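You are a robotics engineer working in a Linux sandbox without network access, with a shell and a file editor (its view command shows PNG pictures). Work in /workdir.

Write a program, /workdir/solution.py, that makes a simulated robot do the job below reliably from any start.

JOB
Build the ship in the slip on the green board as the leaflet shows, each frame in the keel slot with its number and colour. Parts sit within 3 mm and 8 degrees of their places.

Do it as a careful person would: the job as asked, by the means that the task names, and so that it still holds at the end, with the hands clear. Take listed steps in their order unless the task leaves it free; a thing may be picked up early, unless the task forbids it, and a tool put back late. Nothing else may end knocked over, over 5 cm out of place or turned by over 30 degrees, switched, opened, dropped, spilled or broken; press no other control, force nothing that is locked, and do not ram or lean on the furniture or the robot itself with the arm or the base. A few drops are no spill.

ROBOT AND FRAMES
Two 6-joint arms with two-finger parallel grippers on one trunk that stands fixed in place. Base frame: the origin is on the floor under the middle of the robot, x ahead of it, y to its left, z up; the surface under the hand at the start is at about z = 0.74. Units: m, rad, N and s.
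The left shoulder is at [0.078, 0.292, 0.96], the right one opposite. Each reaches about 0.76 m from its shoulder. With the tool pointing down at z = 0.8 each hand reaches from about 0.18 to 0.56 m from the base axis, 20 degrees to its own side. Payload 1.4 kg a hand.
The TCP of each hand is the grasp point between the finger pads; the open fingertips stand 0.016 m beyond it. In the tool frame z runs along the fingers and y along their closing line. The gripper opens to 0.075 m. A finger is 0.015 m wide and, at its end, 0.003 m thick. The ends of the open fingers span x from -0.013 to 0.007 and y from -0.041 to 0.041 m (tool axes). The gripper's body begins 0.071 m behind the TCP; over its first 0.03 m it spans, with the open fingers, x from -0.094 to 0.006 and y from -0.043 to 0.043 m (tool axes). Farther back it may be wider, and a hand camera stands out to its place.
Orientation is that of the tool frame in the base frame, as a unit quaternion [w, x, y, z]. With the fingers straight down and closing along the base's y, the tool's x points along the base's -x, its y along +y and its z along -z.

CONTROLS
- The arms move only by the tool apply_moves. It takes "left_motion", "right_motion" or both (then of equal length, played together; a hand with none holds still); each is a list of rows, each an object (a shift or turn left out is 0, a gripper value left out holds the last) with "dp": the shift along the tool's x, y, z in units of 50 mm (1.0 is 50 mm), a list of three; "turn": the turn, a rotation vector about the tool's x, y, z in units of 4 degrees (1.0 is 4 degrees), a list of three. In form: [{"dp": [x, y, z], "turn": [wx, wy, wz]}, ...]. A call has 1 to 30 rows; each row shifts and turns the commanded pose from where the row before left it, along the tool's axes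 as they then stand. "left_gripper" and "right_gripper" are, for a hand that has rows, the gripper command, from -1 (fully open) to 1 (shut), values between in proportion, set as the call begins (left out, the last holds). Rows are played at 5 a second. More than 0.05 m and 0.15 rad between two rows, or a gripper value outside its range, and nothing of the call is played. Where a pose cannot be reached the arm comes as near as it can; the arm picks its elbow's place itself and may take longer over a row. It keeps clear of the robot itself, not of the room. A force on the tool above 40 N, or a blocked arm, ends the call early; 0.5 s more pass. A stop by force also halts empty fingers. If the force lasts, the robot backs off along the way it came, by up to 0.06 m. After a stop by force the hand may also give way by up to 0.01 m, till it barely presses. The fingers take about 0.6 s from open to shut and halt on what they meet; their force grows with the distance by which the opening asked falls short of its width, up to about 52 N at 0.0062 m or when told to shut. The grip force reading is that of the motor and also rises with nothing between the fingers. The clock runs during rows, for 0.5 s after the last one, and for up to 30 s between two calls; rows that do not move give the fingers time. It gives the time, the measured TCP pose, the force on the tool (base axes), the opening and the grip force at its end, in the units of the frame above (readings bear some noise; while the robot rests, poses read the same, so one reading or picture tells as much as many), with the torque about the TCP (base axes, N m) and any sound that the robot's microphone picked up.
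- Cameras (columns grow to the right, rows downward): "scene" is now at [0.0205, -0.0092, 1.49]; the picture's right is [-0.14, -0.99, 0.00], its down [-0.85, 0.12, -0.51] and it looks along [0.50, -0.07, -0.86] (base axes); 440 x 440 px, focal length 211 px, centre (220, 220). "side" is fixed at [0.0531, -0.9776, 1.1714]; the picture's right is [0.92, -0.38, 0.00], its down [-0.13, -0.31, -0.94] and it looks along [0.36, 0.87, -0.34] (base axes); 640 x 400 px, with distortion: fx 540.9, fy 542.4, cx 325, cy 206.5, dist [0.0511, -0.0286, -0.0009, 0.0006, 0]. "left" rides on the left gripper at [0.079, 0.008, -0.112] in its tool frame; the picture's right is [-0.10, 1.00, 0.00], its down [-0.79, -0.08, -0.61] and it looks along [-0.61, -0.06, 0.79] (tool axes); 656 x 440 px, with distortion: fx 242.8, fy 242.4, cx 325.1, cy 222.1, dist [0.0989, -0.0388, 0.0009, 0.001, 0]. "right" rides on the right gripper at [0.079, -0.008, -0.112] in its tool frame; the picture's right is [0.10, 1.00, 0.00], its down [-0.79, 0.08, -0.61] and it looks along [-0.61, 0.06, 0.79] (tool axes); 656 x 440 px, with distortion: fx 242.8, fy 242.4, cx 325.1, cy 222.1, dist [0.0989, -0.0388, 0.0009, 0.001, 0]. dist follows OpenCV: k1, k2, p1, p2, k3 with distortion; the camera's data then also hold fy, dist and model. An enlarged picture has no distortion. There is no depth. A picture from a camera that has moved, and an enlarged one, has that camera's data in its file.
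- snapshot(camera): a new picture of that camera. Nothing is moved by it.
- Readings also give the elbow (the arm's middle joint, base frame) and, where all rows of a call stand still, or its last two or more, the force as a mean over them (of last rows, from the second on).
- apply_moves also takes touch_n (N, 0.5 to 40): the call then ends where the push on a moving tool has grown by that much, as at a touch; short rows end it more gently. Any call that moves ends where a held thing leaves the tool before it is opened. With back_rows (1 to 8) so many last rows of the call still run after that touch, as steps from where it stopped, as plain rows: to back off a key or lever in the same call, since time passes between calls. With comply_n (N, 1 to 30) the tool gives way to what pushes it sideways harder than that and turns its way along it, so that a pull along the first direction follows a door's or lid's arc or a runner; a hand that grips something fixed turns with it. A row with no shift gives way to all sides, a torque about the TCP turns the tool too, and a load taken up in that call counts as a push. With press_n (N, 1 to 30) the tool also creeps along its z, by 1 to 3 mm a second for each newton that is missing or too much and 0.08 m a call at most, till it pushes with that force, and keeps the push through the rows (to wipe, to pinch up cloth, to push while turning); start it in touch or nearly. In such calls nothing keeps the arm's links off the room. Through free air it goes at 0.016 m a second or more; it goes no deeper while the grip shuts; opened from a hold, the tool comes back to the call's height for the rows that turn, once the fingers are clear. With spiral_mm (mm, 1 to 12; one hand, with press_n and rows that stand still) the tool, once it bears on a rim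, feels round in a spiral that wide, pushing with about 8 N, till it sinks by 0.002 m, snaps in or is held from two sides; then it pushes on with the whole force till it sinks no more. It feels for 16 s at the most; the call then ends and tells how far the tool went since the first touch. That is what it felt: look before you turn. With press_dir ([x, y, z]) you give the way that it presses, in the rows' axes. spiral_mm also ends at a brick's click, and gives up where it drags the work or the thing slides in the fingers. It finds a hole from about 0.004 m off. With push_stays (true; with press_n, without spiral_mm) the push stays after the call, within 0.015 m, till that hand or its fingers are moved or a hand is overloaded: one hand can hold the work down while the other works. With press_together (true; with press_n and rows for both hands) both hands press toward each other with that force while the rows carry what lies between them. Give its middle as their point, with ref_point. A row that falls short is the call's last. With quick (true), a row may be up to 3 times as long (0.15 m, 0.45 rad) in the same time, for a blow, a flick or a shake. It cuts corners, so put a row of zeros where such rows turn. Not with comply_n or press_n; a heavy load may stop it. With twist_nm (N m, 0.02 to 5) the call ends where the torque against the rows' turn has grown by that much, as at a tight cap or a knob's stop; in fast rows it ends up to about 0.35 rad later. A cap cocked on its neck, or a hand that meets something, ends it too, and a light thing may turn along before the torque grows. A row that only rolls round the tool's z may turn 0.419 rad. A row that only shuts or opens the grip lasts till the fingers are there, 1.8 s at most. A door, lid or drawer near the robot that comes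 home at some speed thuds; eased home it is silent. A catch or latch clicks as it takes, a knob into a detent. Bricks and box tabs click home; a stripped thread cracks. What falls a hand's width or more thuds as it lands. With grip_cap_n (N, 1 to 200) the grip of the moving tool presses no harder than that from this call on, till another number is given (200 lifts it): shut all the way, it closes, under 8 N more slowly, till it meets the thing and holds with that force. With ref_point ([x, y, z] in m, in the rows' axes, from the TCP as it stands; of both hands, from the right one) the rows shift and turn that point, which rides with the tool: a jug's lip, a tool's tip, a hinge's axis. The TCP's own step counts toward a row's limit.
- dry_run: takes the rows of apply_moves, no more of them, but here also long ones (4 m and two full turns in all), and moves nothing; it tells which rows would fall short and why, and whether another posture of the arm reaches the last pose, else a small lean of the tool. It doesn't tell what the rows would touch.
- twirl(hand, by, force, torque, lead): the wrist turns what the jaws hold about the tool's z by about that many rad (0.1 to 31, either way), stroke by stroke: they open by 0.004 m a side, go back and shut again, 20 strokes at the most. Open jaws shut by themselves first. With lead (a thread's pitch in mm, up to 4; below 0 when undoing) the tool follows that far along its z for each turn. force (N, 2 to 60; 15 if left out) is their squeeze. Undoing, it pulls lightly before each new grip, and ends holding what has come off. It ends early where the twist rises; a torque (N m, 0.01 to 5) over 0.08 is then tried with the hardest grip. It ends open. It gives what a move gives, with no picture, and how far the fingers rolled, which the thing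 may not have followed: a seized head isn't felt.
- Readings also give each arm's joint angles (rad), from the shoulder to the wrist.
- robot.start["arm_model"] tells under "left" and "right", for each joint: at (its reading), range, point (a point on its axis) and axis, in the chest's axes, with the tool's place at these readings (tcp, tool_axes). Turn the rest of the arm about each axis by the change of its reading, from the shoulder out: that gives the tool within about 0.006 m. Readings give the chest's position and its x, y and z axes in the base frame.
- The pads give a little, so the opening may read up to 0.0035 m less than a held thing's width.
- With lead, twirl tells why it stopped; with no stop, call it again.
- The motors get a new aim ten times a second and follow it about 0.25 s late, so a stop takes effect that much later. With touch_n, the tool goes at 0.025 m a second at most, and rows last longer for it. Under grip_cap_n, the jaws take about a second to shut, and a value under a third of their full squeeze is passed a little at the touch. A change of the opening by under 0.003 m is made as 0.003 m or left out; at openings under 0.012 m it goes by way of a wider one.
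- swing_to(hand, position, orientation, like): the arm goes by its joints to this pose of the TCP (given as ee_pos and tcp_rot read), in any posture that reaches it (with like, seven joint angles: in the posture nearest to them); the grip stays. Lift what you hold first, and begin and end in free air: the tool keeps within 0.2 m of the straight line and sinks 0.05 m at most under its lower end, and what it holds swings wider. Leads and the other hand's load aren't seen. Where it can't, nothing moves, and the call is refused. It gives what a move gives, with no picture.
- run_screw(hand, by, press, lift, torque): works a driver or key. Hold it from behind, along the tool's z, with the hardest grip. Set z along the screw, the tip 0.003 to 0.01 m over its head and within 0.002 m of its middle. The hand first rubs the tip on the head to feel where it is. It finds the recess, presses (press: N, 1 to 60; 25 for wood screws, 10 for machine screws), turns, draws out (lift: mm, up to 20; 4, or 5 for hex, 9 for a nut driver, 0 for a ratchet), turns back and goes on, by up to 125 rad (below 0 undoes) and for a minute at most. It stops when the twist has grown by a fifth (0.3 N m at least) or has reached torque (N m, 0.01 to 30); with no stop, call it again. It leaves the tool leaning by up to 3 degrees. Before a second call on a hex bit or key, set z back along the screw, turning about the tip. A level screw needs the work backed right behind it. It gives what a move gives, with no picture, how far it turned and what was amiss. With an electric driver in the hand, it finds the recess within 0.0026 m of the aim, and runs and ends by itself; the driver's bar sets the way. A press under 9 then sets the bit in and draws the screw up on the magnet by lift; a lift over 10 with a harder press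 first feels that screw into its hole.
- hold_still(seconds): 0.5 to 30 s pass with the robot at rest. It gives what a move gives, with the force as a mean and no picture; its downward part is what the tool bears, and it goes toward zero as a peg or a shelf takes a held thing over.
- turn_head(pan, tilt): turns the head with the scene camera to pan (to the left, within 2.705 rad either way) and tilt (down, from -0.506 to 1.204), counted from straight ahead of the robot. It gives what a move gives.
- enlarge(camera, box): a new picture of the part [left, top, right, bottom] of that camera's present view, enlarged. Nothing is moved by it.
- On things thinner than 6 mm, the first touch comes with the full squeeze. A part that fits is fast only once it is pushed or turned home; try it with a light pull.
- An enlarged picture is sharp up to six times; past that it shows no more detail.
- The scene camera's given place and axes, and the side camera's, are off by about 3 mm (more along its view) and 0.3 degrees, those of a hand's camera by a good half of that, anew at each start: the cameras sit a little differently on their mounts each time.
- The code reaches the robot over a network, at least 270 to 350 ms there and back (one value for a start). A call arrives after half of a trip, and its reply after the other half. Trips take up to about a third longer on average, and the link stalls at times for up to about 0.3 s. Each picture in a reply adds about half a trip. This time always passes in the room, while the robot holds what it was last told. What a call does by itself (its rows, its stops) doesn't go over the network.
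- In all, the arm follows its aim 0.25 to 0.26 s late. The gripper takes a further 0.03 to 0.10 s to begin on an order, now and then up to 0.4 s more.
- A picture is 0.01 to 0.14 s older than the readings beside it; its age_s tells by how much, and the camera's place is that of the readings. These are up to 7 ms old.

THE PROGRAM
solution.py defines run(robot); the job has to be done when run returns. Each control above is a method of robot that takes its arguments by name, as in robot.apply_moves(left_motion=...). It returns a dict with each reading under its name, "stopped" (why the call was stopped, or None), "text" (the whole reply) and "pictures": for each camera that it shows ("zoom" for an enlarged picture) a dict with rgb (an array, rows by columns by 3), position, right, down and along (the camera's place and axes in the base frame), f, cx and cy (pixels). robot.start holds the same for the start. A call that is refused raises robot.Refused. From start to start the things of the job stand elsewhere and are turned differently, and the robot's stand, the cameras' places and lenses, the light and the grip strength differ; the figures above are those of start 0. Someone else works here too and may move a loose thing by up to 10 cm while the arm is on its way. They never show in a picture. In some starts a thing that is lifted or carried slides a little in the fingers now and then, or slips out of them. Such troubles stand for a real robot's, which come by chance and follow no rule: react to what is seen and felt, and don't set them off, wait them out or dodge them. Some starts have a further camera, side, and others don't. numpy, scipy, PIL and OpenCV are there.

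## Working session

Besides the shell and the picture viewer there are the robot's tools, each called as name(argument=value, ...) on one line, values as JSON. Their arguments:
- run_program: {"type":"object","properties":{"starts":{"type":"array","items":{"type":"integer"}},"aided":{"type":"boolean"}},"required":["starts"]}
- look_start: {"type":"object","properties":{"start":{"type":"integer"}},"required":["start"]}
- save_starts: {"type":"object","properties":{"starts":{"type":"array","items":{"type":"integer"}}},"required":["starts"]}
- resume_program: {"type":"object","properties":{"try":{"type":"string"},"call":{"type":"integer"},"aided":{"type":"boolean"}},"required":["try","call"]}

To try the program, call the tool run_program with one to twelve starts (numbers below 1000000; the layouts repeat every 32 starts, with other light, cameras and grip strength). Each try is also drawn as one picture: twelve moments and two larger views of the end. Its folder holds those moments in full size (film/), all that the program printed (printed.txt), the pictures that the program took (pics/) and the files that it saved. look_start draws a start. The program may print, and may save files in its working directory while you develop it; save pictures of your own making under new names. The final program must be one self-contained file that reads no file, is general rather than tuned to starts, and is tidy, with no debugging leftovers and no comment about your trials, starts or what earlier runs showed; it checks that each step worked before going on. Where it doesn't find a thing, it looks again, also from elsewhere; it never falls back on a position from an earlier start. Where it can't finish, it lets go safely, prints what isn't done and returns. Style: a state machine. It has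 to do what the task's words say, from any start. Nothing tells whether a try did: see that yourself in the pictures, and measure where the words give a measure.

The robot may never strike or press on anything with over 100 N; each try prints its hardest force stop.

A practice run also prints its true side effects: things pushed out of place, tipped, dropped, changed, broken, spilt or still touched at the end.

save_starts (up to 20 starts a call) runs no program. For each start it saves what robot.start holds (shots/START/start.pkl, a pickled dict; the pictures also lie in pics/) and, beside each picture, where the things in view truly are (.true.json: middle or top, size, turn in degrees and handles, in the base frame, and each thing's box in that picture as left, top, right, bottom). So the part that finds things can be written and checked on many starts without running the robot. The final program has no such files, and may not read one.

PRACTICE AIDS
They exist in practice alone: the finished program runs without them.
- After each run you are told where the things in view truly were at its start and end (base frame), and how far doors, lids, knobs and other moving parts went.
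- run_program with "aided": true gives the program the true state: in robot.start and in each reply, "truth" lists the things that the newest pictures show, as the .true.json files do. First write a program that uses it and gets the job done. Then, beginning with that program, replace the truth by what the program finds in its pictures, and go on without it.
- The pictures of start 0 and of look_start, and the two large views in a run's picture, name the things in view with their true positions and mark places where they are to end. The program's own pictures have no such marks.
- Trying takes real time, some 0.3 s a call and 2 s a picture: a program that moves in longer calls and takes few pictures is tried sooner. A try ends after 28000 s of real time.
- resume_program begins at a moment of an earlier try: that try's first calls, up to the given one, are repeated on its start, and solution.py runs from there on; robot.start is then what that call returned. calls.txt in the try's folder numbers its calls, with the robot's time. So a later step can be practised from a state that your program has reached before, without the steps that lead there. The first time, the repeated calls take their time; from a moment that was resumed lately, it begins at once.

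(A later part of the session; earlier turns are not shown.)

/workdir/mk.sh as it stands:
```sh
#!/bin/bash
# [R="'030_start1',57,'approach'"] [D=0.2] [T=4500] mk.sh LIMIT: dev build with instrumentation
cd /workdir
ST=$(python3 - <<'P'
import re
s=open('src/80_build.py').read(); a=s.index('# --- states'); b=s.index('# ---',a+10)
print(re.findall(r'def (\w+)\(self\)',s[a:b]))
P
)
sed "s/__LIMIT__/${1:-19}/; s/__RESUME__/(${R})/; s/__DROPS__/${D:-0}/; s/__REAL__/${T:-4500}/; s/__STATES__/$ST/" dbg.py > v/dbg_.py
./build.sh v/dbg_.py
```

```bash
cd /workdir && cat src/65_bench.py src/70_plan.py src/55_room.py
```

```text
class Workbench:
    """What is known to stand on the bench, and how it is found."""
    WHOLE = np.array([-0.035, -0.03]), np.array([0.215, 0.48])     # middle and half sizes, in the board's axes
    PATCHES = np.array(list(itertools.product((-0.14, 0.07), np.linspace(-0.42, 0.38, 5))))
    PATCH = np.array([0.12, 0.12])                                 # half sizes of what a hand's camera searches at once

    def __init__(self, robot):
        self.robot = robot
        self.board = Body(board_shape(), pose())
        self.slip, self.stands = Body(slip_shape(), pose(), self.board), Body(stands_shape(), pose(), self.board)
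        self.landmarks = [self.board, self.slip, self.stands]
        self.backdrop = [Body(bench_shape(), pose(), self.board), Body(SHELF, pose())]
        self.parts = kit(self.slip)
        self.head = None                    # the head's camera, once it has been fitted to the board
        self.views = []                     # the last overview, and the hands' views of the search that followed it

    def known_parts(self, but=None):
        return [part for part in self.parts if part.found and part is not but]

    def bodies(self, but=None):
        return self.landmarks + self.backdrop + self.known_parts(but)

    def relief(self, but=None):
        return Relief(self.board.pose, self.landmarks + self.known_parts(but))

    def head_picture(self, box=None):
        whole = [0, 0, *self.robot.start["pictures"]["scene"]["rgb"].shape[1::-1]]
        return self.robot.enlarge(camera="scene", box=box or whole)["pictures"]["zoom"]

    def face_board(self):
        """Turns the head to the board, and places the board roughly."""
        for pan in (0, -0.6, 0.6):
            self.robot.turn_head(pan=pan, tilt=1.05)
            picture = self.head_picture()
            place, score = guess_board(View(picture, Node(camera_pose(picture))))
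            if score > 0.35:
                self.board.local = place
                self.robot.turn_head(pan=float(np.arctan2(place[1, 3], 1)), tilt=1.05)
                return
        raise Trouble("the green board is not in sight")

    def overview(self):
        """A sharp view of the whole board from the head camera, put together from enlarged pieces."""
        if self.head is None:
            self.face_board()
        picture = self.head_picture()
        camera, side = Node(camera_pose(picture)), picture["rgb"].shape[0]
        middle, half = self.WHOLE
        spots = np.c_[middle + half * RNG.uniform(-1, 1, (2000, 2)), RNG.uniform(0, 0.05, 2000)]
        uv = np.clip(View(picture, camera).project(apply(self.board.pose, spots)), 0, side - 1)
        step = int(side / 5.5)
        origin = (uv.min(0) + uv.max(0) - step * np.ceil(np.ptp(uv, axis=0) / step)) // 2
        corners = np.clip(origin + step * np.unique((uv - origin) // step, axis=0), 0, side - step).astype(int)
        view = View(joined([self.head_picture([*c.tolist(), *(c + step).tolist()]) for c in corners]), camera)
        free = {camera: leeway((0.003, 0.003, 0.005), 0.3 * DEG)}
        free[self.slip if self.head else self.board] = leeway((0.006, 0.006, 0), (0, 0, 0.5 * DEG))
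        fit = Fit([view], self.bodies(), [self.board, self.slip], free, [0.015, 0.006, 0.003], 60)
        if min(fit.support([self.board])[0], fit.support([self.slip])[0]) < 0.35:
            raise Trouble("the board and the slip do not look as they should")
        self.head = camera
        return view

    def head_view(self, points):
        return zoomed(self.robot, "scene", self.head, points, 0.16)

    def sway(self, mast):
        """How far the head sees a mast's middle from its place, on the ship as it stands or as it should stand."""
        keel = self.parts[0]
        keel.local, mast.local = keel.seat, mast.seat
        plumb = mast.middle
        view = self.head_view(np.vstack([apply(mast.pose, mast.shape.corners), apply(mast.host.pose, mast.host.skin)]))
        free = {self.head: leeway(0.0005, 0.03 * DEG), keel: keel.play(), mast: mast.leeway(0.0003, 2 * DEG, np.zeros(3))}
        fit = Fit([view], self.bodies(), self.landmarks + self.parts, free, [0.012, 0.003, 0.0015], 80)
        if fit.support([mast])[0] < 0.3:
            return np.inf
        return max(norm(mast.middle - place) for place in (plumb, apply(mast.host.pose @ mast.seat, mast.shape.middle)))

    def resting_leeway(self, part, shift, turn):
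        """How a part on the board may be off; one that is astray or lies over the board's edge may also be tilted."""
        if part.astray:
            spans = norm((part.shape.high - part.shape.low) * (1 - np.eye(3)), axis=1)
            return part.leeway(shift, np.clip(2 * shift / spans, 1 * DEG, 8 * DEG), part.shape.middle)
        outside = over_edge(apply(part.local, part.shape.corners))
        tilt = 0.3 * DEG + (outside.min() < 0.002 < outside.max() + 0.004) * min(0.005 / part.size, 7 * DEG)
        pivot = part.shape.middle
        if part.kind.stands and not part.rest:
            tilt, pivot = 1.2 * DEG, np.zeros(3)
        sink = 0.0002 + 0.0015 * (outside.max() > -0.002)
        return part.leeway((shift, shift, sink), (tilt, tilt, turn), pivot, part.pose[:3, :3].T)

    def guesses(self, part, evidence, area, fallen):
        """Yields lots of poses that the part may have, with their odds: in a stand or its seat, upright, on a side."""
        if part.kind.stands:
            poses = self.board.pose @ standing(np.c_[part.kind.stands, np.zeros(len(part.kind.stands))] * MM)
            taken = [other.pose[:3, 3] for other in self.known_parts(but=part)]
            poses = [T for T in poses if all(norm(T[:3, 3] - place) > 0.01 for place in taken)]
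            yield 1.35, sorted(poses, key=lambda T: -evidence.score(part, T[None], 2000)[0])[:2]
        if part.astray:
            yield 1.2, [part.host.pose @ part.seat]
        relief = self.relief(but=part) if part.astray and fallen else None
        for index, rest in enumerate(part.rests if fallen else part.rests[:not part.kind.stands]):
            def lay(places, count):
                poses = self.board.pose @ standing(places) @ rest
                return relief.settled(part, poses, count) if relief else poses
            yield 1 - 0.15 * bool(index), evidence.likely_poses(part, lay, 1 if index else part.kind.turns, *area)

    def find(self, part, area=WHOLE, doubtful=True):
        """Looks in the newest view for a better place for a loose part. A doubtful or fallen find counts only if asked."""
        bodies, known = self.bodies(but=part), (part.merit, part.pose)
        evidences = [Evidence(view, bodies) for view in self.views]
        if part.found and evidences[-1].shows(part):
            known = self.verify(part, part.pose, evidences, bodies)
        results = [known]
        for odds, poses in self.guesses(part, evidences[-1], area, doubtful):
            results += [(odds * merit, T) for merit, T in (self.verify(part, T, evidences, bodies) for T in poses)]
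            if max(merit for merit, _ in results) >= SURE:
                break
        best = max(results, key=lambda result: result[0])
        part.merit, T = best if best[0] >= (DOUBTFUL if doubtful else SURE) else known
        if part.kind is CASK and T[0, 2] > 0.5:         # its ends are alike, and the near one is easier to take
            T = T @ turned_about(part.shape.middle, (0, np.pi, 0))
        part.put(T, self.board)
        rays = np.array([unit(part.middle - e.view.camera.pose[:3, 3]) for e in evidences if e.shows(part)])
        if part.stubby and (rays @ rays.T > 0.87).all():    # from one side, it looks alike upright and lying
            part.merit = min(part.merit, 0.99 * SURE)
        if part.astray:
            rested = self.relief(but=part).settled(part, T[None], 2000)[0]
            if norm(apply(rested, part.shape.corners) - apply(T, part.shape.corners), axis=1).max() < 0.004:
                part.put(rested, self.board)

    def verify(self, part, T, evidences, bodies):
        """Fits the part's edges, from a guessed pose, to all views that show it; gives the fit's merit and the pose."""
        part.put(T, self.board)
        evidences = [evidence for evidence in evidences if evidence.shows(part)][-4:]
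        pieces = [evidence.view.around(apply(T, part.shape.corners), 40).keep(evidence.view.extras) for evidence in evidences]
        shift = np.clip(part.size / 25, 0.002, 0.006)
        free = {piece.camera: leeway(0.0006, 0) for piece in pieces[:-1]}
        free[part] = self.resting_leeway(part, shift, np.clip(0.004 / part.size, 3 * DEG, 10 * DEG))
        fit = Fit(pieces, bodies + [part], [part], free, [3 * shift, 0.003, 0.002], 30)
        support, score = fit.support()[0], max([0.1] + [e.score(part, part.pose[None], 2000)[0] for e in evidences])
        witnesses = sum(fit.support(views=[piece])[0] > 0.66 for piece in pieces)
        twins = [other for other in self.known_parts(but=part) if other.kind is part.kind]
        credible = support > (0.42 if score > 0.1 else 0.7) and all(norm(part.middle - twin.middle) > 0.008 for twin in twins)
        return credible * (support + score + 0.2 * max(witnesses - 1, 0)), part.pose

    def survey(self, view):
        """Looks in the view for all parts that are not yet found for sure, the large ones first."""
        self.views = [view]
        for doubtful in (False, True):
            for part in sorted(self.parts, key=lambda part: (not part.kind.stands, -part.size)):
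                if part.merit < SURE and not part.seated:
                    self.find(part, doubtful=doubtful)
        for part in self.parts:
            last = apply(inv(self.board.pose), part.middle)[:2]
            patches = [(spot, self.PATCH) for spot in sorted(self.PATCHES, key=lambda spot: norm(spot - last))]
            part.unsearched = [(last, np.full(2, 0.5 * part.size + 0.02))] * (part.found or part.astray) + patches

# ----------------------------------------------------------------------------- grips and places

Place = namedtuple("Place", "host local gates caught")  # a pose on a host, and the way down to it, as for a Kind
Plan = namedtuple("Plan", "cost arm grip width place")
BOARD_WAY, STAND_WAY = ([(6, 6), HOME], 4), ([(15, 15), (5, 5), HOME], 7)
SPARE = 0.010                                           # the fingers open this much wider than the part
REGRIP = 9                                              # the cost of putting a part down on its way
BLIND = 20                                              # the cost of something between the camera and the pads
TIGHTNESS = [-1, 0, 1, 2, 3, 5, 8, 12], [np.inf, np.inf, 9, 5, 2.5, 1, 0.3, 0]


def tightness(room):
    return np.array(TIGHTNESS[1] + [0])[np.searchsorted(TIGHTNESS[0], room)]


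def tool_costs(arm, stages, skin, relief):
    """How bad it is for the arm to take up, one after another, the tool poses in each column of `stages`."""
    which, seeds, sums = np.flatnonzero(stages[0][:, 2, 2] < -0.3), None, 0
    costs = np.full(len(stages[0]), np.inf)
    for tools in stages:
        if len(which):
            q, reached = arm.linkage.solve(tools[which], seeds)
            sums = sums + np.where(reached, strain(arm.linkage, q) / 2, np.inf)
            which, seeds, sums = which[sums < np.inf], q[sums < np.inf], sums[sums < np.inf]
        if len(which):
            room, gap = room_at(arm, seeds, skin, relief)
            sums += tightness(room) + np.where(gap < 4, np.inf, np.maximum(30 - gap, 0) / 8 + np.maximum(10 - gap, 0))
    sight = np.linspace(PAD, arm.camera.local[:3, 3], 40)[4:]
    costs[which] = sums + BLIND * (relief.clearance(apply(stages[0][which], sight)) < 0)
    return costs


def grip_costs(arms, part, T, relief, wanted, gate=(0, 0)):
    """By arm, twin and grip, how bad the wanted grips are with the part at T and on its way there through a gate."""
    costs = np.full((len(arms), *part.grips.shape[:2]), np.inf)
    for width in np.unique(part.widths[wanted]):
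        chosen = wanted & (part.widths == width)
        grips = part.grips[:, chosen].reshape(-1, 4, 4)
        tilted = T @ moving_ends(part.ends(grips), np.outer(np.subtract(gate, gate[0]), (0, 0, MM))) @ grips
        stages = [T @ grips, raised(tilted, max(0.04, gate[0] * MM + 0.015))]
        for arm, table in zip(arms, costs):
            table[:, chosen] = tool_costs(arm, stages, arm.skin(width + SPARE), relief).reshape(len(table), -1)
    return costs


def own_costs(arm, part, board):
    """How bad each grip is in itself, and by the room that the part leaves the hand; low grips need it fallen."""
    costs = np.full(len(part.widths), np.inf)
    for rest in {0, part.rest}:
        T = raised(board, 0.2) @ part.rests[rest]
        relief = Relief(board, [Body(part.shape, T)])
        for width in np.unique(part.widths[part.grip_rests == rest]):
            chosen = (part.grip_rests == rest) & (part.widths == width)
            costs[chosen] = tightness(relief.clearance(apply(T @ part.grips[0, chosen], arm.skin(width + SPARE)))) / 2
    return costs + part.dislikes


def free_places(bench, part, relief, near):
    """Yields places where the part can be put down, with their cost: empty stands, then spots near `near`.

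    A fallen part may stay on its side, and a stubby one may be put down aslant, to right itself.
    """
    stands = [(*stand, yaw) for stand in part.kind.stands for yaw in (0, np.pi)[:2 - part.round]]
    stands += [(*block, yaw) for block in KEEL_BLOCKS for yaw in (-np.pi / 2, np.pi / 2)] * part.is_frame
    for local in standing(np.reshape(stands, (-1, 3)) * (MM, MM, 1)):
        if relief.clearance(apply(raised(bench.board.pose @ local, 0.017), part.skin)) >= 5:
            yield 0, Place(bench.board, local, *STAND_WAY)
    shares = {0: 12 * bool(stands)}                     # shares of the part's fall, with their cost
    if part.rest:
        shares.update({1: 0} if stands else {1: 0, 0.2: 3})
    rests = dict(zip(shares, part.resting(np.outer(list(shares), part.falls[part.rest]))))
    spots = np.array(list(itertools.product(np.arange(-0.19, 0.12, 0.015), np.arange(-0.4, 0.4, 0.015))))
    spots = spots[np.argsort(norm(apply(bench.board.pose, np.c_[spots, np.zeros(len(spots))])[:, :2] - near, axis=1))]
    taken = {}
    for spot, yaw, share in itertools.product(spots, np.array([0, 45, -45, 90, -90, 135, -135, 180]) * DEG, shares):
        local = flat_pose(*spot, 0, yaw) @ rests[share]
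        if (part.round and yaw and not share) or over_edge(apply(local, part.shape.corners)).max() > -0.003:
            continue
        if all(norm(spot - other) > 0.04 for other in taken.setdefault((yaw, share), [])):
            if relief.clearance(apply(raised(bench.board.pose @ local, 0.013), part.skin)) >= 12:
                taken[yaw, share].append(spot)
                yield shares[share], Place(bench.board, local, *BOARD_WAY)


def resting_place(bench, arm, part):
    """The best place to put down a part as the hand now holds it."""
    relief = bench.relief(but=part)
    extras, places = zip(*itertools.islice(free_places(bench, part, relief, (0.35, 0.15 * arm.side)), 100))
    tools = bench.board.pose @ np.array([place.local for place in places]) @ inv(part.local)
    costs = extras + tool_costs(arm, [tools, raised(tools, 0.04)], arm.skin(arm.width + SPARE), relief)
    if costs.min() == np.inf:
        raise Trouble(f"there is no place to put down the {part.name}")
    return places[np.argmin(costs)]


def viewpoint(bench, arms, spot):
    """The arm and the tool's pose from which a hand's camera sees a spot on the board, and not as the head does."""
    yaws, leans = np.array(list(itertools.product(range(0, 360, 30), (0, -20, 20, 40)))).T * DEG
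    turns, relief, choices = np.array([tool_turn(*angles) for angles in zip(yaws, leans)]), bench.relief(), []
    target = apply(bench.board.pose, (*spot, 0))
    for arm in arms:
        sight = apply(arm.camera.local, np.outer(np.linspace(0.1, 1, 19), (0, -0.07, 0.25)))
        tools = pose(target, turns) @ pose(-sight[-1])
        costs = tool_costs(arm, [tools], np.vstack([arm.skin(Arm.FULL_OPENING), sight[:-4]]), relief)
        likeness = turns @ unit(sight[-1] - arm.camera.local[:3, 3]) @ unit(target - bench.head.pose[:3, 3])
        costs += 4 * leans ** 2 + 2 * arm.parked + 40 * np.maximum(likeness - 0.75, 0)
        choices.append((costs.min(), arm, tools[np.argmin(costs)]))
    cost, arm, T = min(choices, key=lambda choice: choice[0])
    return (arm, T) if cost < np.inf else (None, None)


def hemmed_in(bench, arms, fetched):
    """A loose part, not among those fetched already, that the growing ship would put out of reach or sight."""
    finals = {bench.slip: bench.slip.pose}
    for index, part in enumerate(bench.parts):
        if part.found and not part.kind.stands and part not in fetched and part.failures < 3:
            ship = [Body(other.shape, finals[other]) for other in bench.parts[:index]]
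            later = Relief(bench.board.pose, bench.landmarks + ship + [p for p in bench.parts[index + 1:] if p.found])
            own = own_costs(arms[0], part, bench.board.pose)
            then, now = ((own + grip_costs(arms, part, part.pose, relief, own < np.inf)).min()
                         for relief in (later, bench.relief(but=part)))
            if then > now + 4:
                return part
        finals[part] = finals[part.host] @ part.seat
    return None


def make_plan(bench, arms, part, aside=False):
    """The arm, the grip and the place for the first move of the cheapest chain that brings the part to its seat."""
    relief, own = bench.relief(but=part), own_costs(arms[0], part, bench.board.pose)
    wanted, kind = own < np.inf, part.kind
    pick = own + grip_costs(arms, part, part.pose, relief, wanted) + 0.7 * np.array([[[arm.parked]] for arm in arms])
    for T in part.tried:
        shift, turn = pose_gap(T, part.pose @ part.grips.reshape(-1, 4, 4))
        pick += 6 * np.exp(-(shift / 0.03) ** 2 - (turn / 0.5) ** 2).reshape(pick.shape[1:])
    places, extras = [Place(part.host, part.seat, kind.gates, kind.caught)], [0]
    tables = [grip_costs(arms, part, part.host.pose @ part.seat, relief, wanted, kind.gates[0])]
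    best_case = pick.min() + (tables[0] + own).min() + REGRIP + 2
    side = sum(arms[np.argmin(costs.min((1, 2)))].side for costs in (pick, tables[0] + own))
    more = itertools.islice(free_places(bench, part, relief, (0.34, 0.12 * side)), 160)
    while True:
        least = np.min(tables, 2)
        moves, onward = np.min(least[:, None] + least + own, (2, 3)), np.r_[0, np.full(len(places) - 1, np.inf)]
        for _ in range(3):
            onward[1:] = (np.min(moves + onward, 1) + extras + REGRIP)[1:]
        onward[0] = np.inf if aside else 0
        totals = pick.min(1) + least + onward[:, None, None]
        extra, place = next(more, (np.inf, None))
        if totals.min() <= best_case + extra:
            break
        places.append(place)
        extras.append(extra)
        tables.append(grip_costs(arms, part, bench.board.pose @ place.local, relief, wanted))
    if totals.min() == np.inf:
        raise Trouble(f"no grip brings the {part.name} to its place")
    goal, hand, index = np.unravel_index(np.argmin(totals), totals.shape)
    taken, put = np.argmin(pick[hand, :, index]), np.argmin(tables[goal][hand, :, index])
    place = places[goal]._replace(local=places[goal].local @ part.spins[put - taken])
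    return Plan(totals.min(), arms[hand], part.grips[taken, index], part.widths[index], place)

# ----------------------------------------------------------------------------- room to move

class Relief:
    """The height of everything on the bench, grown by a row of margins, and the robot's own beam."""
    MARGINS = np.array([0, 1, 2, 3, 5, 8, 12, 18])
    CORNER, SIZE = np.array([-0.1, -0.9]), (950, 1700)      # the cells are 1 mm wide; heights are in 0.1 mm

    def __init__(self, board, bodies):
        x, y = np.ogrid[:self.SIZE[0], :self.SIZE[1]]
        x, y = x + (self.CORNER[0] - board[0, 3]) / MM, y + (self.CORNER[1] - board[1, 3]) / MM
        leaflet = np.minimum(1.6 * (x - 150), 270) * (x > 162) * (np.abs(y) < 260)
        clutter = 50.0 * ((y < -590) | (y > 495))
        heights = (10 * (np.maximum(leaflet, clutter) + board[2, 3] / MM - BOARD_THICK)).astype(np.int16)
        tops = []
        for body in bodies:
            T, shape = body.pose, body.shape
            for k in np.flatnonzero(shape.normals @ T[2, :3] > 0.15):
                points = apply(T, shape.points[shape.first[k]:shape.first[k + 1]])
                loops = np.split((points[:, :2] - self.CORNER) / MM, shape.cuts[k])
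                tops.append((10 * points[:, 2].max() / MM, loops))
        drawn = np.zeros(self.SIZE, np.int16)
        for height, loops in sorted(tops, key=lambda top: top[0]):
            cv2.fillPoly(drawn, [np.rint(8 * loop[:, ::-1]).astype(np.int32) for loop in loops], height, shift=3)
        layers = [np.maximum(heights, drawn)]
        for grow in np.diff(self.MARGINS).tolist():
            disc = cv2.getStructuringElement(cv2.MORPH_ELLIPSE, (2 * grow + 1, 2 * grow + 1))
            layers.append(cv2.dilate(layers[-1], disc) + 10 * grow)
        self.layers = cv2.merge(layers).reshape(-1, len(layers))

    def under(self, points):
        cell = np.clip(np.rint((points[..., :2] - self.CORNER) / MM).astype(int), 0, np.array(self.SIZE) - 1)
        return cell[..., 0] * self.SIZE[1] + cell[..., 1]

    def clearance(self, points):
        """For each set of points, the largest of the margins that it keeps, or -1, in mm."""
        over = (10 / MM * points[..., 2:]).astype(np.int16) > self.layers[self.under(points)]
        return np.r_[-1, self.MARGINS][over.all(-2).sum(-1)]

    def settled(self, part, poses, count):
        """Lets the part down from each pose and tips it until its middle is lowest, judged by so many points."""
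        skin, middle = RNG.permutation(part.skin)[:count], part.surface.mean(0, keepdims=True)
        for first in (0.01, 0.003):
            points, centres = apply(poses, skin), apply(poses, middle)
            sunk = self.layers[self.under(points), 0] * (MM / 10) - points[..., 2]
            arms = (points - centres)[..., :2]
            gain = inv(3 * arms.swapaxes(1, 2) @ arms / len(skin) + 0.02 ** 2 * np.eye(2))
            slope = np.zeros((len(poses), 2, 1))
            for soft in np.geomspace(first, first / 20, 8):
                left = sunk - (arms @ slope)[..., 0]
                share = np.exp((left - left.max(1, keepdims=True)) / soft)
                slope += soft * gain @ arms.swapaxes(1, 2) @ (share / share.sum(1, keepdims=True))[..., None]
            turn = np.c_[slope[:, 1], -slope[:, 0], np.zeros(len(poses))]
            poses = raised(turned_about(centres[:, 0], turn) @ poses, (sunk - (arms @ slope)[..., 0]).max(1))
        return poses


SHELF = shelf_shape()


def robot_gap(points, joints):
    """For each set of points, how far it keeps from the beam and from the arm's own upper links, in mm."""
    beam = norm(np.maximum(np.maximum(SHELF.low - points, points - SHELF.high), 0), axis=-1)
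    shoulder, upper = joints[..., 1:2, :], joints[..., 2:3, :] - joints[..., 1:2, :]
    share = np.clip(np.sum((points - shoulder) * upper, -1) / np.sum(upper ** 2, -1), -0.3, 1)
    link = norm(points - shoulder - share[..., None] * upper, axis=-1) - 0.045
    return np.minimum(beam, link).min(-1) / MM


def link_points(joints):
    """Points on the underside of the forearm and the wrist."""
    centres = np.stack([(joints[:, 2] + joints[:, 3]) / 2, joints[:, 3], joints[:, 4]], 1)
    ring = 0.04 * np.array([(1, 0, -0.5), (-1, 0, -0.5), (0, 1, -0.5), (0, -1, -0.5), (0, 0, -1)])
    return (centres[:, :, None] + ring).reshape(len(joints), -1, 3)


def room_at(arm, q, skin, relief):
    """For each posture, the clearance from the things on the bench and from the robot itself."""
    T, _, joints = arm.linkage.true_chain(q, arm.linkage.error)
    points = apply(T, skin)
    return relief.clearance(np.concatenate([points, link_points(joints)], 1)), robot_gap(points, joints)


def strain(linkage, q):
    """How awkward each posture is: near full stretch, near a joint's stop, or with two wrist axes nearly in line."""
    joints = linkage.chain(q)[2]
    stretch = norm(joints[:, 3] - joints[:, 1], axis=1)
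    spare = np.minimum(q - linkage.low, linkage.high - q).min(1)
    excess = [(stretch - 0.46) / 0.03, (stretch - 0.502) / 0.004, (0.25 - spare) / 0.1, (0.8 - np.sin(q[:, 4])) / 0.1]
    return np.where((stretch > 0.513) | (spare < 0.06), np.inf, np.sum(np.maximum(excess, 0) ** 2, 0))


def find_path(arm, goal, skin, relief):
    """Postures from the present one to `goal` that keep clear: straight, or lifted and bowed aside."""
    linkage, ends = arm.linkage, np.array([arm.q, goal])
    poses = linkage.true_pose(ends)
    tops = np.r_[np.arange(poses[:, 2, 3].min(), 1.06, 0.015), RNG.uniform(poses[:, 2, 3].min(), 1.06, 150)]
    shifts = RNG.normal(0, 0.05, (len(tops), 2, 3)) * (np.arange(len(tops)) >= len(tops) - 150)[:, None, None]
    shifts[..., 2] = np.maximum(tops[:, None] - poses[:, 2, 3], 0)
    vias = linkage.solve(shifted(poses, shifts).reshape(-1, 4, 4), np.tile(ends, (len(tops), 1)))[0].reshape(-1, 2, 6)
    routes = np.concatenate([np.tile(ends[:1], (len(tops), 1, 1)), vias, np.tile(ends[1:], (len(tops), 1, 1))], 1)
    lengths = 0.5 * np.abs(np.diff(routes, axis=1)).max(2)
    end_room = room_at(arm, ends, skin, relief)
    for margin, robot_margin in ((18, 30), (12, 20), (5, 10)):
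        for index in np.argsort(lengths.sum(1) + norm(shifts[..., :2], axis=2).sum(1)):
            way = np.r_[0, np.cumsum(lengths[index] + 1e-9)]
            marks = np.linspace(0, way[-1], 3 + int(way[-1] / 0.012))
            path = np.stack([np.interp(marks, way, joint) for joint in routes[index].T], 1)
            slack = np.maximum(np.c_[marks, way[-1] - marks] - 0.02, 0) * 150 - 2
            needs = [np.minimum((room + slack).min(1), most) for room, most in zip(end_room, (margin, robot_margin))]
            if all((room >= need[sample]).all() for sample in (slice(2, None, 5), slice(None))
                   for room, need in zip(room_at(arm, path[sample], skin, relief), needs)):
                return path
    raise Trouble(f"there is no clear way for the {arm.hand} arm")
```

```bash
cd /workdir && cat src/50_arm.py; R="'031_start19',562,'choose'" ./mk.sh 19
```

```text
# ----------------------------------------------------------------------------- arms

def reading_pose(reply, hand):
    w, x, y, z = reply[hand + "_tcp_rot"]
    return pose(reply[hand + "_ee_pos"], Rotation.from_quat([x, y, z, w]).as_matrix())


class Linkage:
    """One arm's joints, and how its true pose differs from what the motors read.

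    The difference is learnt from the pictures: an offset for each joint, a shift of the whole arm,
    a twist of the tool, and the sag of three joints.
    """
    JOINTS = [0, 1, 3, 4, 5, 6]
    LEAST_BEND = 0.4                        # keeps the elbow from straightening out
    DOUBT = np.r_[np.array([1, 1.5, 1.5, 4, 3, 4]) * DEG, [0.03] * 3, [0.003] * 3, [0.4 * DEG] * 3, 0.02, 0.04, 0.06]
    SCATTER = np.diag(np.r_[[0.001] * 3, [0.25 * DEG] * 3] ** 2)

    def __init__(self, start, hand):
        model = start["arm_model"][hand]
        chest = pose(start["chest position"], square_up(np.array(start["chest axes"]).T))
        self.zero = np.array(model["at"])[self.JOINTS]
        self.low, self.high = np.array(model["range"])[self.JOINTS].T
        self.low[2] = max(self.low[2], self.LEAST_BEND)
        self.points = apply(chest, np.array(model["point"])[self.JOINTS])
        self.axes = unit(np.array(model["axis"])[self.JOINTS]) @ chest[:3, :3].T
        self.tool = chest @ pose(model["tcp"], square_up(np.array(model["tool_axes"]).T))
        self.cross = skew(self.axes)
        self.error, self.doubt = np.zeros(len(self.DOUBT)), np.diag(self.DOUBT ** 2)
        self.learn(self.zero, self.tool, np.diag([0.009 ** 2] * 3 + [1.0] * 3))

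    def chain(self, q):
        """The tool's pose, and each joint's axis and a point on it."""
        angle = (q - self.zero)[..., None, None]
        turns = np.eye(3) + np.sin(angle) * self.cross + (1 - np.cos(angle)) * (self.cross @ self.cross)
        links = pose(self.points - (turns @ self.points[..., None])[..., 0], turns)
        frames = np.stack(list(itertools.accumulate(np.moveaxis(links, -3, 0), np.matmul)), -3)
        axes = (frames[..., :3, :3] @ self.axes[..., None])[..., 0]
        points = (frames[..., :3, :3] @ self.points[..., None])[..., 0] + frames[..., :3, 3]
        return frames[..., 5, :, :] @ self.tool, axes, points

    def read_pose(self, q):
        return self.chain(q)[0]

    def true_chain(self, q, error):
        T, axes, points = self.chain(q)
        levers = (points[..., 5:, :] + T[..., None, :3, 3]) / 2 - points[..., 1:4, :]
        bent = q + error[..., :6]
        bent[..., 1:4] += error[..., 15:] * np.cross(axes[..., 1:4, :], levers)[..., 2]
        T, axes, points = self.chain(bent)
        return shifted(T, error[..., 6:9]) @ twist_pose(error[..., 9:15]), axes, points + error[..., None, 6:9]

    def true_pose(self, q):
        return self.true_chain(q, self.error)[0]

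    def sensitivity(self, q):
        nudged = self.true_chain(q, self.error + 1e-5 * np.eye(len(self.error)))[0]
        return pose_twist(inv(self.true_pose(q)) @ nudged).T / 1e-5

    def pose_doubt(self, q):
        slope = self.sensitivity(q)
        return slope @ self.doubt @ slope.T + self.SCATTER

    def learn(self, q, seen, covariance):
        slope = self.sensitivity(q)
        gain = self.doubt @ slope.T @ inv(slope @ self.doubt @ slope.T + covariance + self.SCATTER)
        self.error = self.error + gain @ pose_twist(inv(self.true_pose(q)) @ seen)
        self.doubt = self.doubt - gain @ slope @ self.doubt + np.diag((0.004 * self.DOUBT) ** 2)

    def seeds(self, goals):
        """Postures to start from, with the elbow up and the wrist unflipped."""
        way = goals[:, :3, 3] - 0.15 * goals[:, :3, 2] - 0.044 * goals[:, :3, 0] - self.points[0]
        q = np.tile([0, 0.4, 1.6, 0.9, np.pi / 2, 0], (len(goals), 1))
        q[:, 0] = np.arctan2(way[:, 1], way[:, 0]) * self.axes[0, 2]
        twist = inv(self.read_pose(q)) @ goals
        roll = np.arctan2(twist[:, 1, 0] - twist[:, 0, 1], twist[:, 0, 0] + twist[:, 1, 1])
        q[:, 5] = np.clip(roll * (self.axes[5] @ self.tool[:3, 2]), self.low[5], self.high[5])
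        return q

    def solve(self, goals, seeds=None, true=True):
        """For a stack of tool poses, the joint readings that come nearest, and which of them get there."""
        q = self.seeds(goals) if seeds is None else np.array(np.broadcast_to(seeds, (len(goals), 6)))
        weight, size, active = np.array([1, 1, 1, 0.2, 0.2, 0.2]), np.full(len(q), np.inf), np.arange(len(q))
        for step in range(30):
            T, axes, points = self.true_chain(q[active], self.error) if true else self.chain(q[active])
            miss = weight * np.c_[(goals[active] - T)[:, :3, 3], rot_vector((goals[active] @ inv(T))[:, :3, :3])]
            last, size[active] = size[active], norm(miss, axis=1)
            going = (size[active] > 2e-5) & ((step < 6) | (size[active] < 0.95 * last))
            active, miss = active[going], miss[going]
            if not len(active):
                break
            slope = np.concatenate([np.cross(axes, T[:, None, :3, 3] - points), axes], 2)[going] * weight
            damping = (1e-5 + 0.1 * size[active, None, None] ** 2) * np.eye(6)
            change = np.linalg.solve(slope @ slope.swapaxes(1, 2) + damping, slope @ miss[..., None])[..., 0]
            change /= np.maximum(1, 2 * np.abs(change).max(1, keepdims=True))
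            q[active] = np.clip(q[active] + change, self.low, self.high)
        return q, size < 2e-4


class Arm:
    """One arm with its hand and camera: where it is, and the calls that move it."""
    FULL_OPENING = 0.075
    ROW_UNITS = np.repeat([0.05, 4 * DEG], 3)
    ROW_GRAIN = np.repeat([0.0001, 0.01 * DEG], 3)          # the robot plays rows in whole multiples of these
    WIND_UP = np.array([1, 0, 0, 0, 1, 1]) * 0.6 * DEG      # takes up the slack in the joints that bear no weight
    CREEP = 0.0015                          # the length of a row in slow moves

    def __init__(self, robot, hand):
        self.robot, self.hand, self.side = robot, hand, 1 if hand == "left" else -1
        self.linkage = Linkage(robot.start, hand)
        self.tool = Node(pose())
        mount = inv(reading_pose(robot.start, hand)) @ camera_pose(robot.start["pictures"][hand])
        self.camera = Node(mount, self.tool)
        self.fingers = [Body(finger_shape(side), pose(), self.tool) for side in (1, -1)]
        self.finger_skins = [np.vstack([fine[fine[:, 2] > -0.01], finger.shape.skin(0.008)])
                             for finger in self.fingers for fine in [finger.shape.skin(0.003)]]
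        self.palm_skin = palm_shape().skin(0.013)
        self.drift = pose()                 # what the last picture showed beyond the linkage's model
        self.fresh = True                   # no picture has been taken since the last long move
        self.lag = np.zeros(6)              # how far the soft joints trail the command as the hand comes down
        self.command = None
        self.parked = self.calibrated = False
        self.read(robot.start)

    def read(self, reply):
        seed = np.array(reply[self.hand + "_joint angles"])[Linkage.JOINTS]
        self.q = self.linkage.solve(reading_pose(reply, self.hand)[None], seed, true=False)[0][0]
        self.width = reply[self.hand + "_grip_width"]
        self.tool.local = self.linkage.true_pose(self.q) @ self.drift
        for finger, side in zip(self.fingers, (1, -1)):
            finger.local = pose((0, side * self.width / 2, 0))

    def doubt(self):
        """The leeway of the tool's pose before a picture is fitted."""
        if self.fresh:
            return 1.3 * np.linalg.cholesky(self.linkage.pose_doubt(self.q))
        return leeway(0.0008, 0.25 * DEG)

    def trust(self, covariance):
        """Takes over the tool's pose as a picture has just shown it."""
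        if self.fresh:
            self.linkage.learn(self.q, self.tool.local, covariance)
        self.drift, self.fresh = inv(self.linkage.true_pose(self.q)) @ self.tool.local, False

    def park_pose(self):
        return pose((0.14, self.side * 0.6, 0.99), tool_turn(self.side * 75 * DEG, 15 * DEG))

    def skin(self, width):
        spread = [skin + (0, side * width / 2, 0) for skin, side in zip(self.finger_skins, (1, -1))]
        return np.vstack(spread + [self.palm_skin])

    def view(self, points=None):
        return zoomed(self.robot, self.hand, self.camera, points, 0.3)

    def swing(self, T):
        """Goes to a pose by the robot's own means, after which its command is known exactly."""
        x, y, z, w = Rotation.from_matrix(T[:3, :3]).as_quat()
        reply = self.robot.swing_to(hand=self.hand, position=T[:3, 3].tolist(), orientation=[w, x, y, z])
        self.command, self.drift, self.fresh = T, pose(), True
        self.read(reply)

    def play(self, joints, opening=None):
        """One row for each of the postures; with an opening, the fingers are set as the rows begin."""
        self.parked = False
        for first in range(0, len(joints), 30):
            rows, command = [], self.command
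            for T in self.linkage.read_pose(joints[first:first + 30]):
                step = np.rint(pose_twist(inv(command) @ T) / self.ROW_GRAIN) * self.ROW_GRAIN
                command = command @ twist_pose(step)
                shift, turn = (step / self.ROW_UNITS).reshape(2, 3).tolist()
                rows.append({"dp": shift, "turn": turn})
            call = {self.hand + "_motion": rows}
            if opening is not None:
                call[self.hand + "_gripper"] = float(1 - 2 * min(opening / self.FULL_OPENING, 1))
            reply = self.robot.apply_moves(**call)
            self.command = command
            self.read(reply)
            if reply["stopped"]:
                self.command = reading_pose(reply, self.hand)
                raise Trouble(f"the {self.hand} arm was stopped: {reply['stopped']}")

    def aim(self):
        return self.linkage.solve(self.command[None], self.q, true=False)[0][0]

    def follow(self, postures, pace=1.0, opening=None):
        """Goes through postures that lie close together, starting and ending gently."""
        postures = np.vstack([self.aim(), postures])
        poses = self.linkage.read_pose(postures)
        shift, turn = pose_gap(poses[:-1], poses[1:])
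        way = np.r_[0, np.cumsum(np.maximum(shift / 0.042, turn / 0.12) + 1e-9)] / pace
        speeds = np.ones(int(way[-1]) + 3)
        speeds[[0, -2, -1]] = 0.45, 0.55, 0.2
        marks = np.cumsum(speeds) / speeds.sum() * way[-1]
        self.play(np.stack([np.interp(marks, way, joint) for joint in postures.T], 1), opening)

    def aimed_pose(self):
        return self.linkage.true_pose(self.aim() - self.lag) @ self.drift

    def line(self, start, end, step):
        """Commands for a straight move in steps of about that length, which ends gently."""
        shift, turn = pose_gap(start, end)
        speeds = np.r_[np.ones(1 + int(max(shift, 0.2 * turn) / step)), 0.5]
        poses = blend(start, end, np.cumsum(speeds) / speeds.sum())
        return self.linkage.solve(poses @ inv(self.drift), self.q)[0] + self.lag

    def glide(self, T, step):
        self.play(self.line(self.aimed_pose(), T, step))

    def eased(self):
        """Commands that take off the load with which the hand leans on whatever it touches."""
        return self.line(self.aimed_pose(), self.tool.pose, self.CREEP)

    def lift(self, height):
        self.play(np.vstack([self.eased(), self.line(self.tool.pose, raised(self.tool.pose, height), 0.008)]))

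    def descend(self, top, T):
        """Comes slowly down from one pose to another, always in the same way, so that the joints trail alike."""
        start = self.tool.pose
        rise = top[2, 3] - start[2, 3]
        corner = raised(start, rise) if rise > 0 else raised(top, -rise)
        up = np.vstack([self.eased(), self.line(start, corner, 0.006), self.line(corner, top, 0.006)])
        down = self.line(top, T, self.CREEP)
        wound = np.r_[np.linspace(0, 1, len(up)) ** 3, np.maximum(1 - np.arange(1, len(down) + 1) / min(len(down), 8), 0)]
        self.play(np.vstack([up, down]) + wound[:, None] * self.WIND_UP)

    def lower(self, T):
        """Comes down to a pose in free air, and learns how far the joints trail."""
        self.descend(raised(T, 0.012), T)
        trail = self.aim() - self.q - self.lag
        if np.abs(trail).max() < 1.5 * DEG:
            self.lag += 0.3 * trail

    def travel(self, path, pace, opening=None):
        """A long move, after which nothing that the last picture showed holds any more."""
        self.drift, self.fresh = pose(), True
        self.follow(path[1:] + self.lag, pace, opening)

    def inward(self):
        """The level direction from the tool to the shoulder. An upward force bends the arm the other way."""
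        return unit((self.linkage.points[0] - self.tool.pose[:3, 3]) * (1, 1, 0))

    def set_fingers(self, opening):
        self.play(np.tile(self.aim(), (4, 1)), opening)


2301 solution.py
```

resume_program(try="031_start19", call=562)

```text
start 19: the program ran to its end; ended at 1451 s after 86 calls; force stops 0; side effects: none; picture: runs/033_start19/film.png
truly, at the start (base frame, m): plywood keel middle [0.33, -0.196, 0.783], turned -90.0 degrees; number one frame middle [0.37, 0.169, 0.773], turned -90.0 degrees; number two frame middle [0.51, 0.123, 0.773], turned -90.0 degrees; number three frame middle [0.37, 0.077, 0.773], turned -90.0 degrees; number four frame middle [0.51, 0.215, 0.773], turned -90.0 degrees; number five frame middle [0.37, 0.215, 0.773], turned -90.0 degrees; number six frame middle [0.51, 0.077, 0.773], turned -90.0 degrees; number seven frame middle [0.37, 0.123, 0.773], turned -90.0 degrees; number eight frame middle [0.51, 0.169, 0.773], turned -90.0 degrees; number nine frame middle [0.51, 0.031, 0.773], turned -90.0 degrees; aft deck middle [0.61, -0.503, 0.754], turned 142.0 degrees; fore deck middle [0.426, -0.554, 0.755], turned -124.0 degrees; white deckhouse middle [0.277, -0.467, 0.759], turned -70.0 degrees; cargo grating middle [0.258, -0.301, 0.754], turned -31.0 degrees; brass capstan middle [0.4, -0.434, 0.756], turned -7.0 degrees; water cask middle [0.589, 0.03, 0.755], turned -128.0 degrees
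truly, at the end (base frame, m): plywood keel middle [0.47, -0.202, 0.797], turned -90.0 degrees; number one frame middle [0.47, -0.066, 0.803], turned -90.0 degrees; number two frame middle [0.47, -0.096, 0.803], turned -90.0 degrees; number three frame middle [0.47, -0.125, 0.803], turned -90.0 degrees; number four frame middle [0.47, -0.156, 0.803], turned -90.0 degrees; number five frame middle [0.47, -0.186, 0.803], turned -90.0 degrees; number six frame middle [0.47, -0.216, 0.803], turned -90.0 degrees; number seven frame middle [0.47, -0.246, 0.803], turned -90.0 degrees; number eight frame middle [0.47, -0.276, 0.803], turned -90.0 degrees; number nine frame middle [0.47, -0.306, 0.803], turned -90.0 degrees; aft deck middle [0.47, -0.107, 0.831], turned -90.0 degrees; fore deck middle [0.47, -0.262, 0.831], turned -90.0 degrees; white deckhouse middle [0.47, -0.1, 0.839], turned -90.0 degrees; cargo grating middle [0.47, -0.232, 0.835], turned 0.0 degrees; brass capstan middle [0.471, -0.297, 0.836], turned 121.0 degrees; water cask middle [0.455, -0.176, 0.832], turned -57.0 degrees
inspect: the aft mast leans by 3.8 mm
inspect: the aft mast leans by 3.6 mm
The ship is built.
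```

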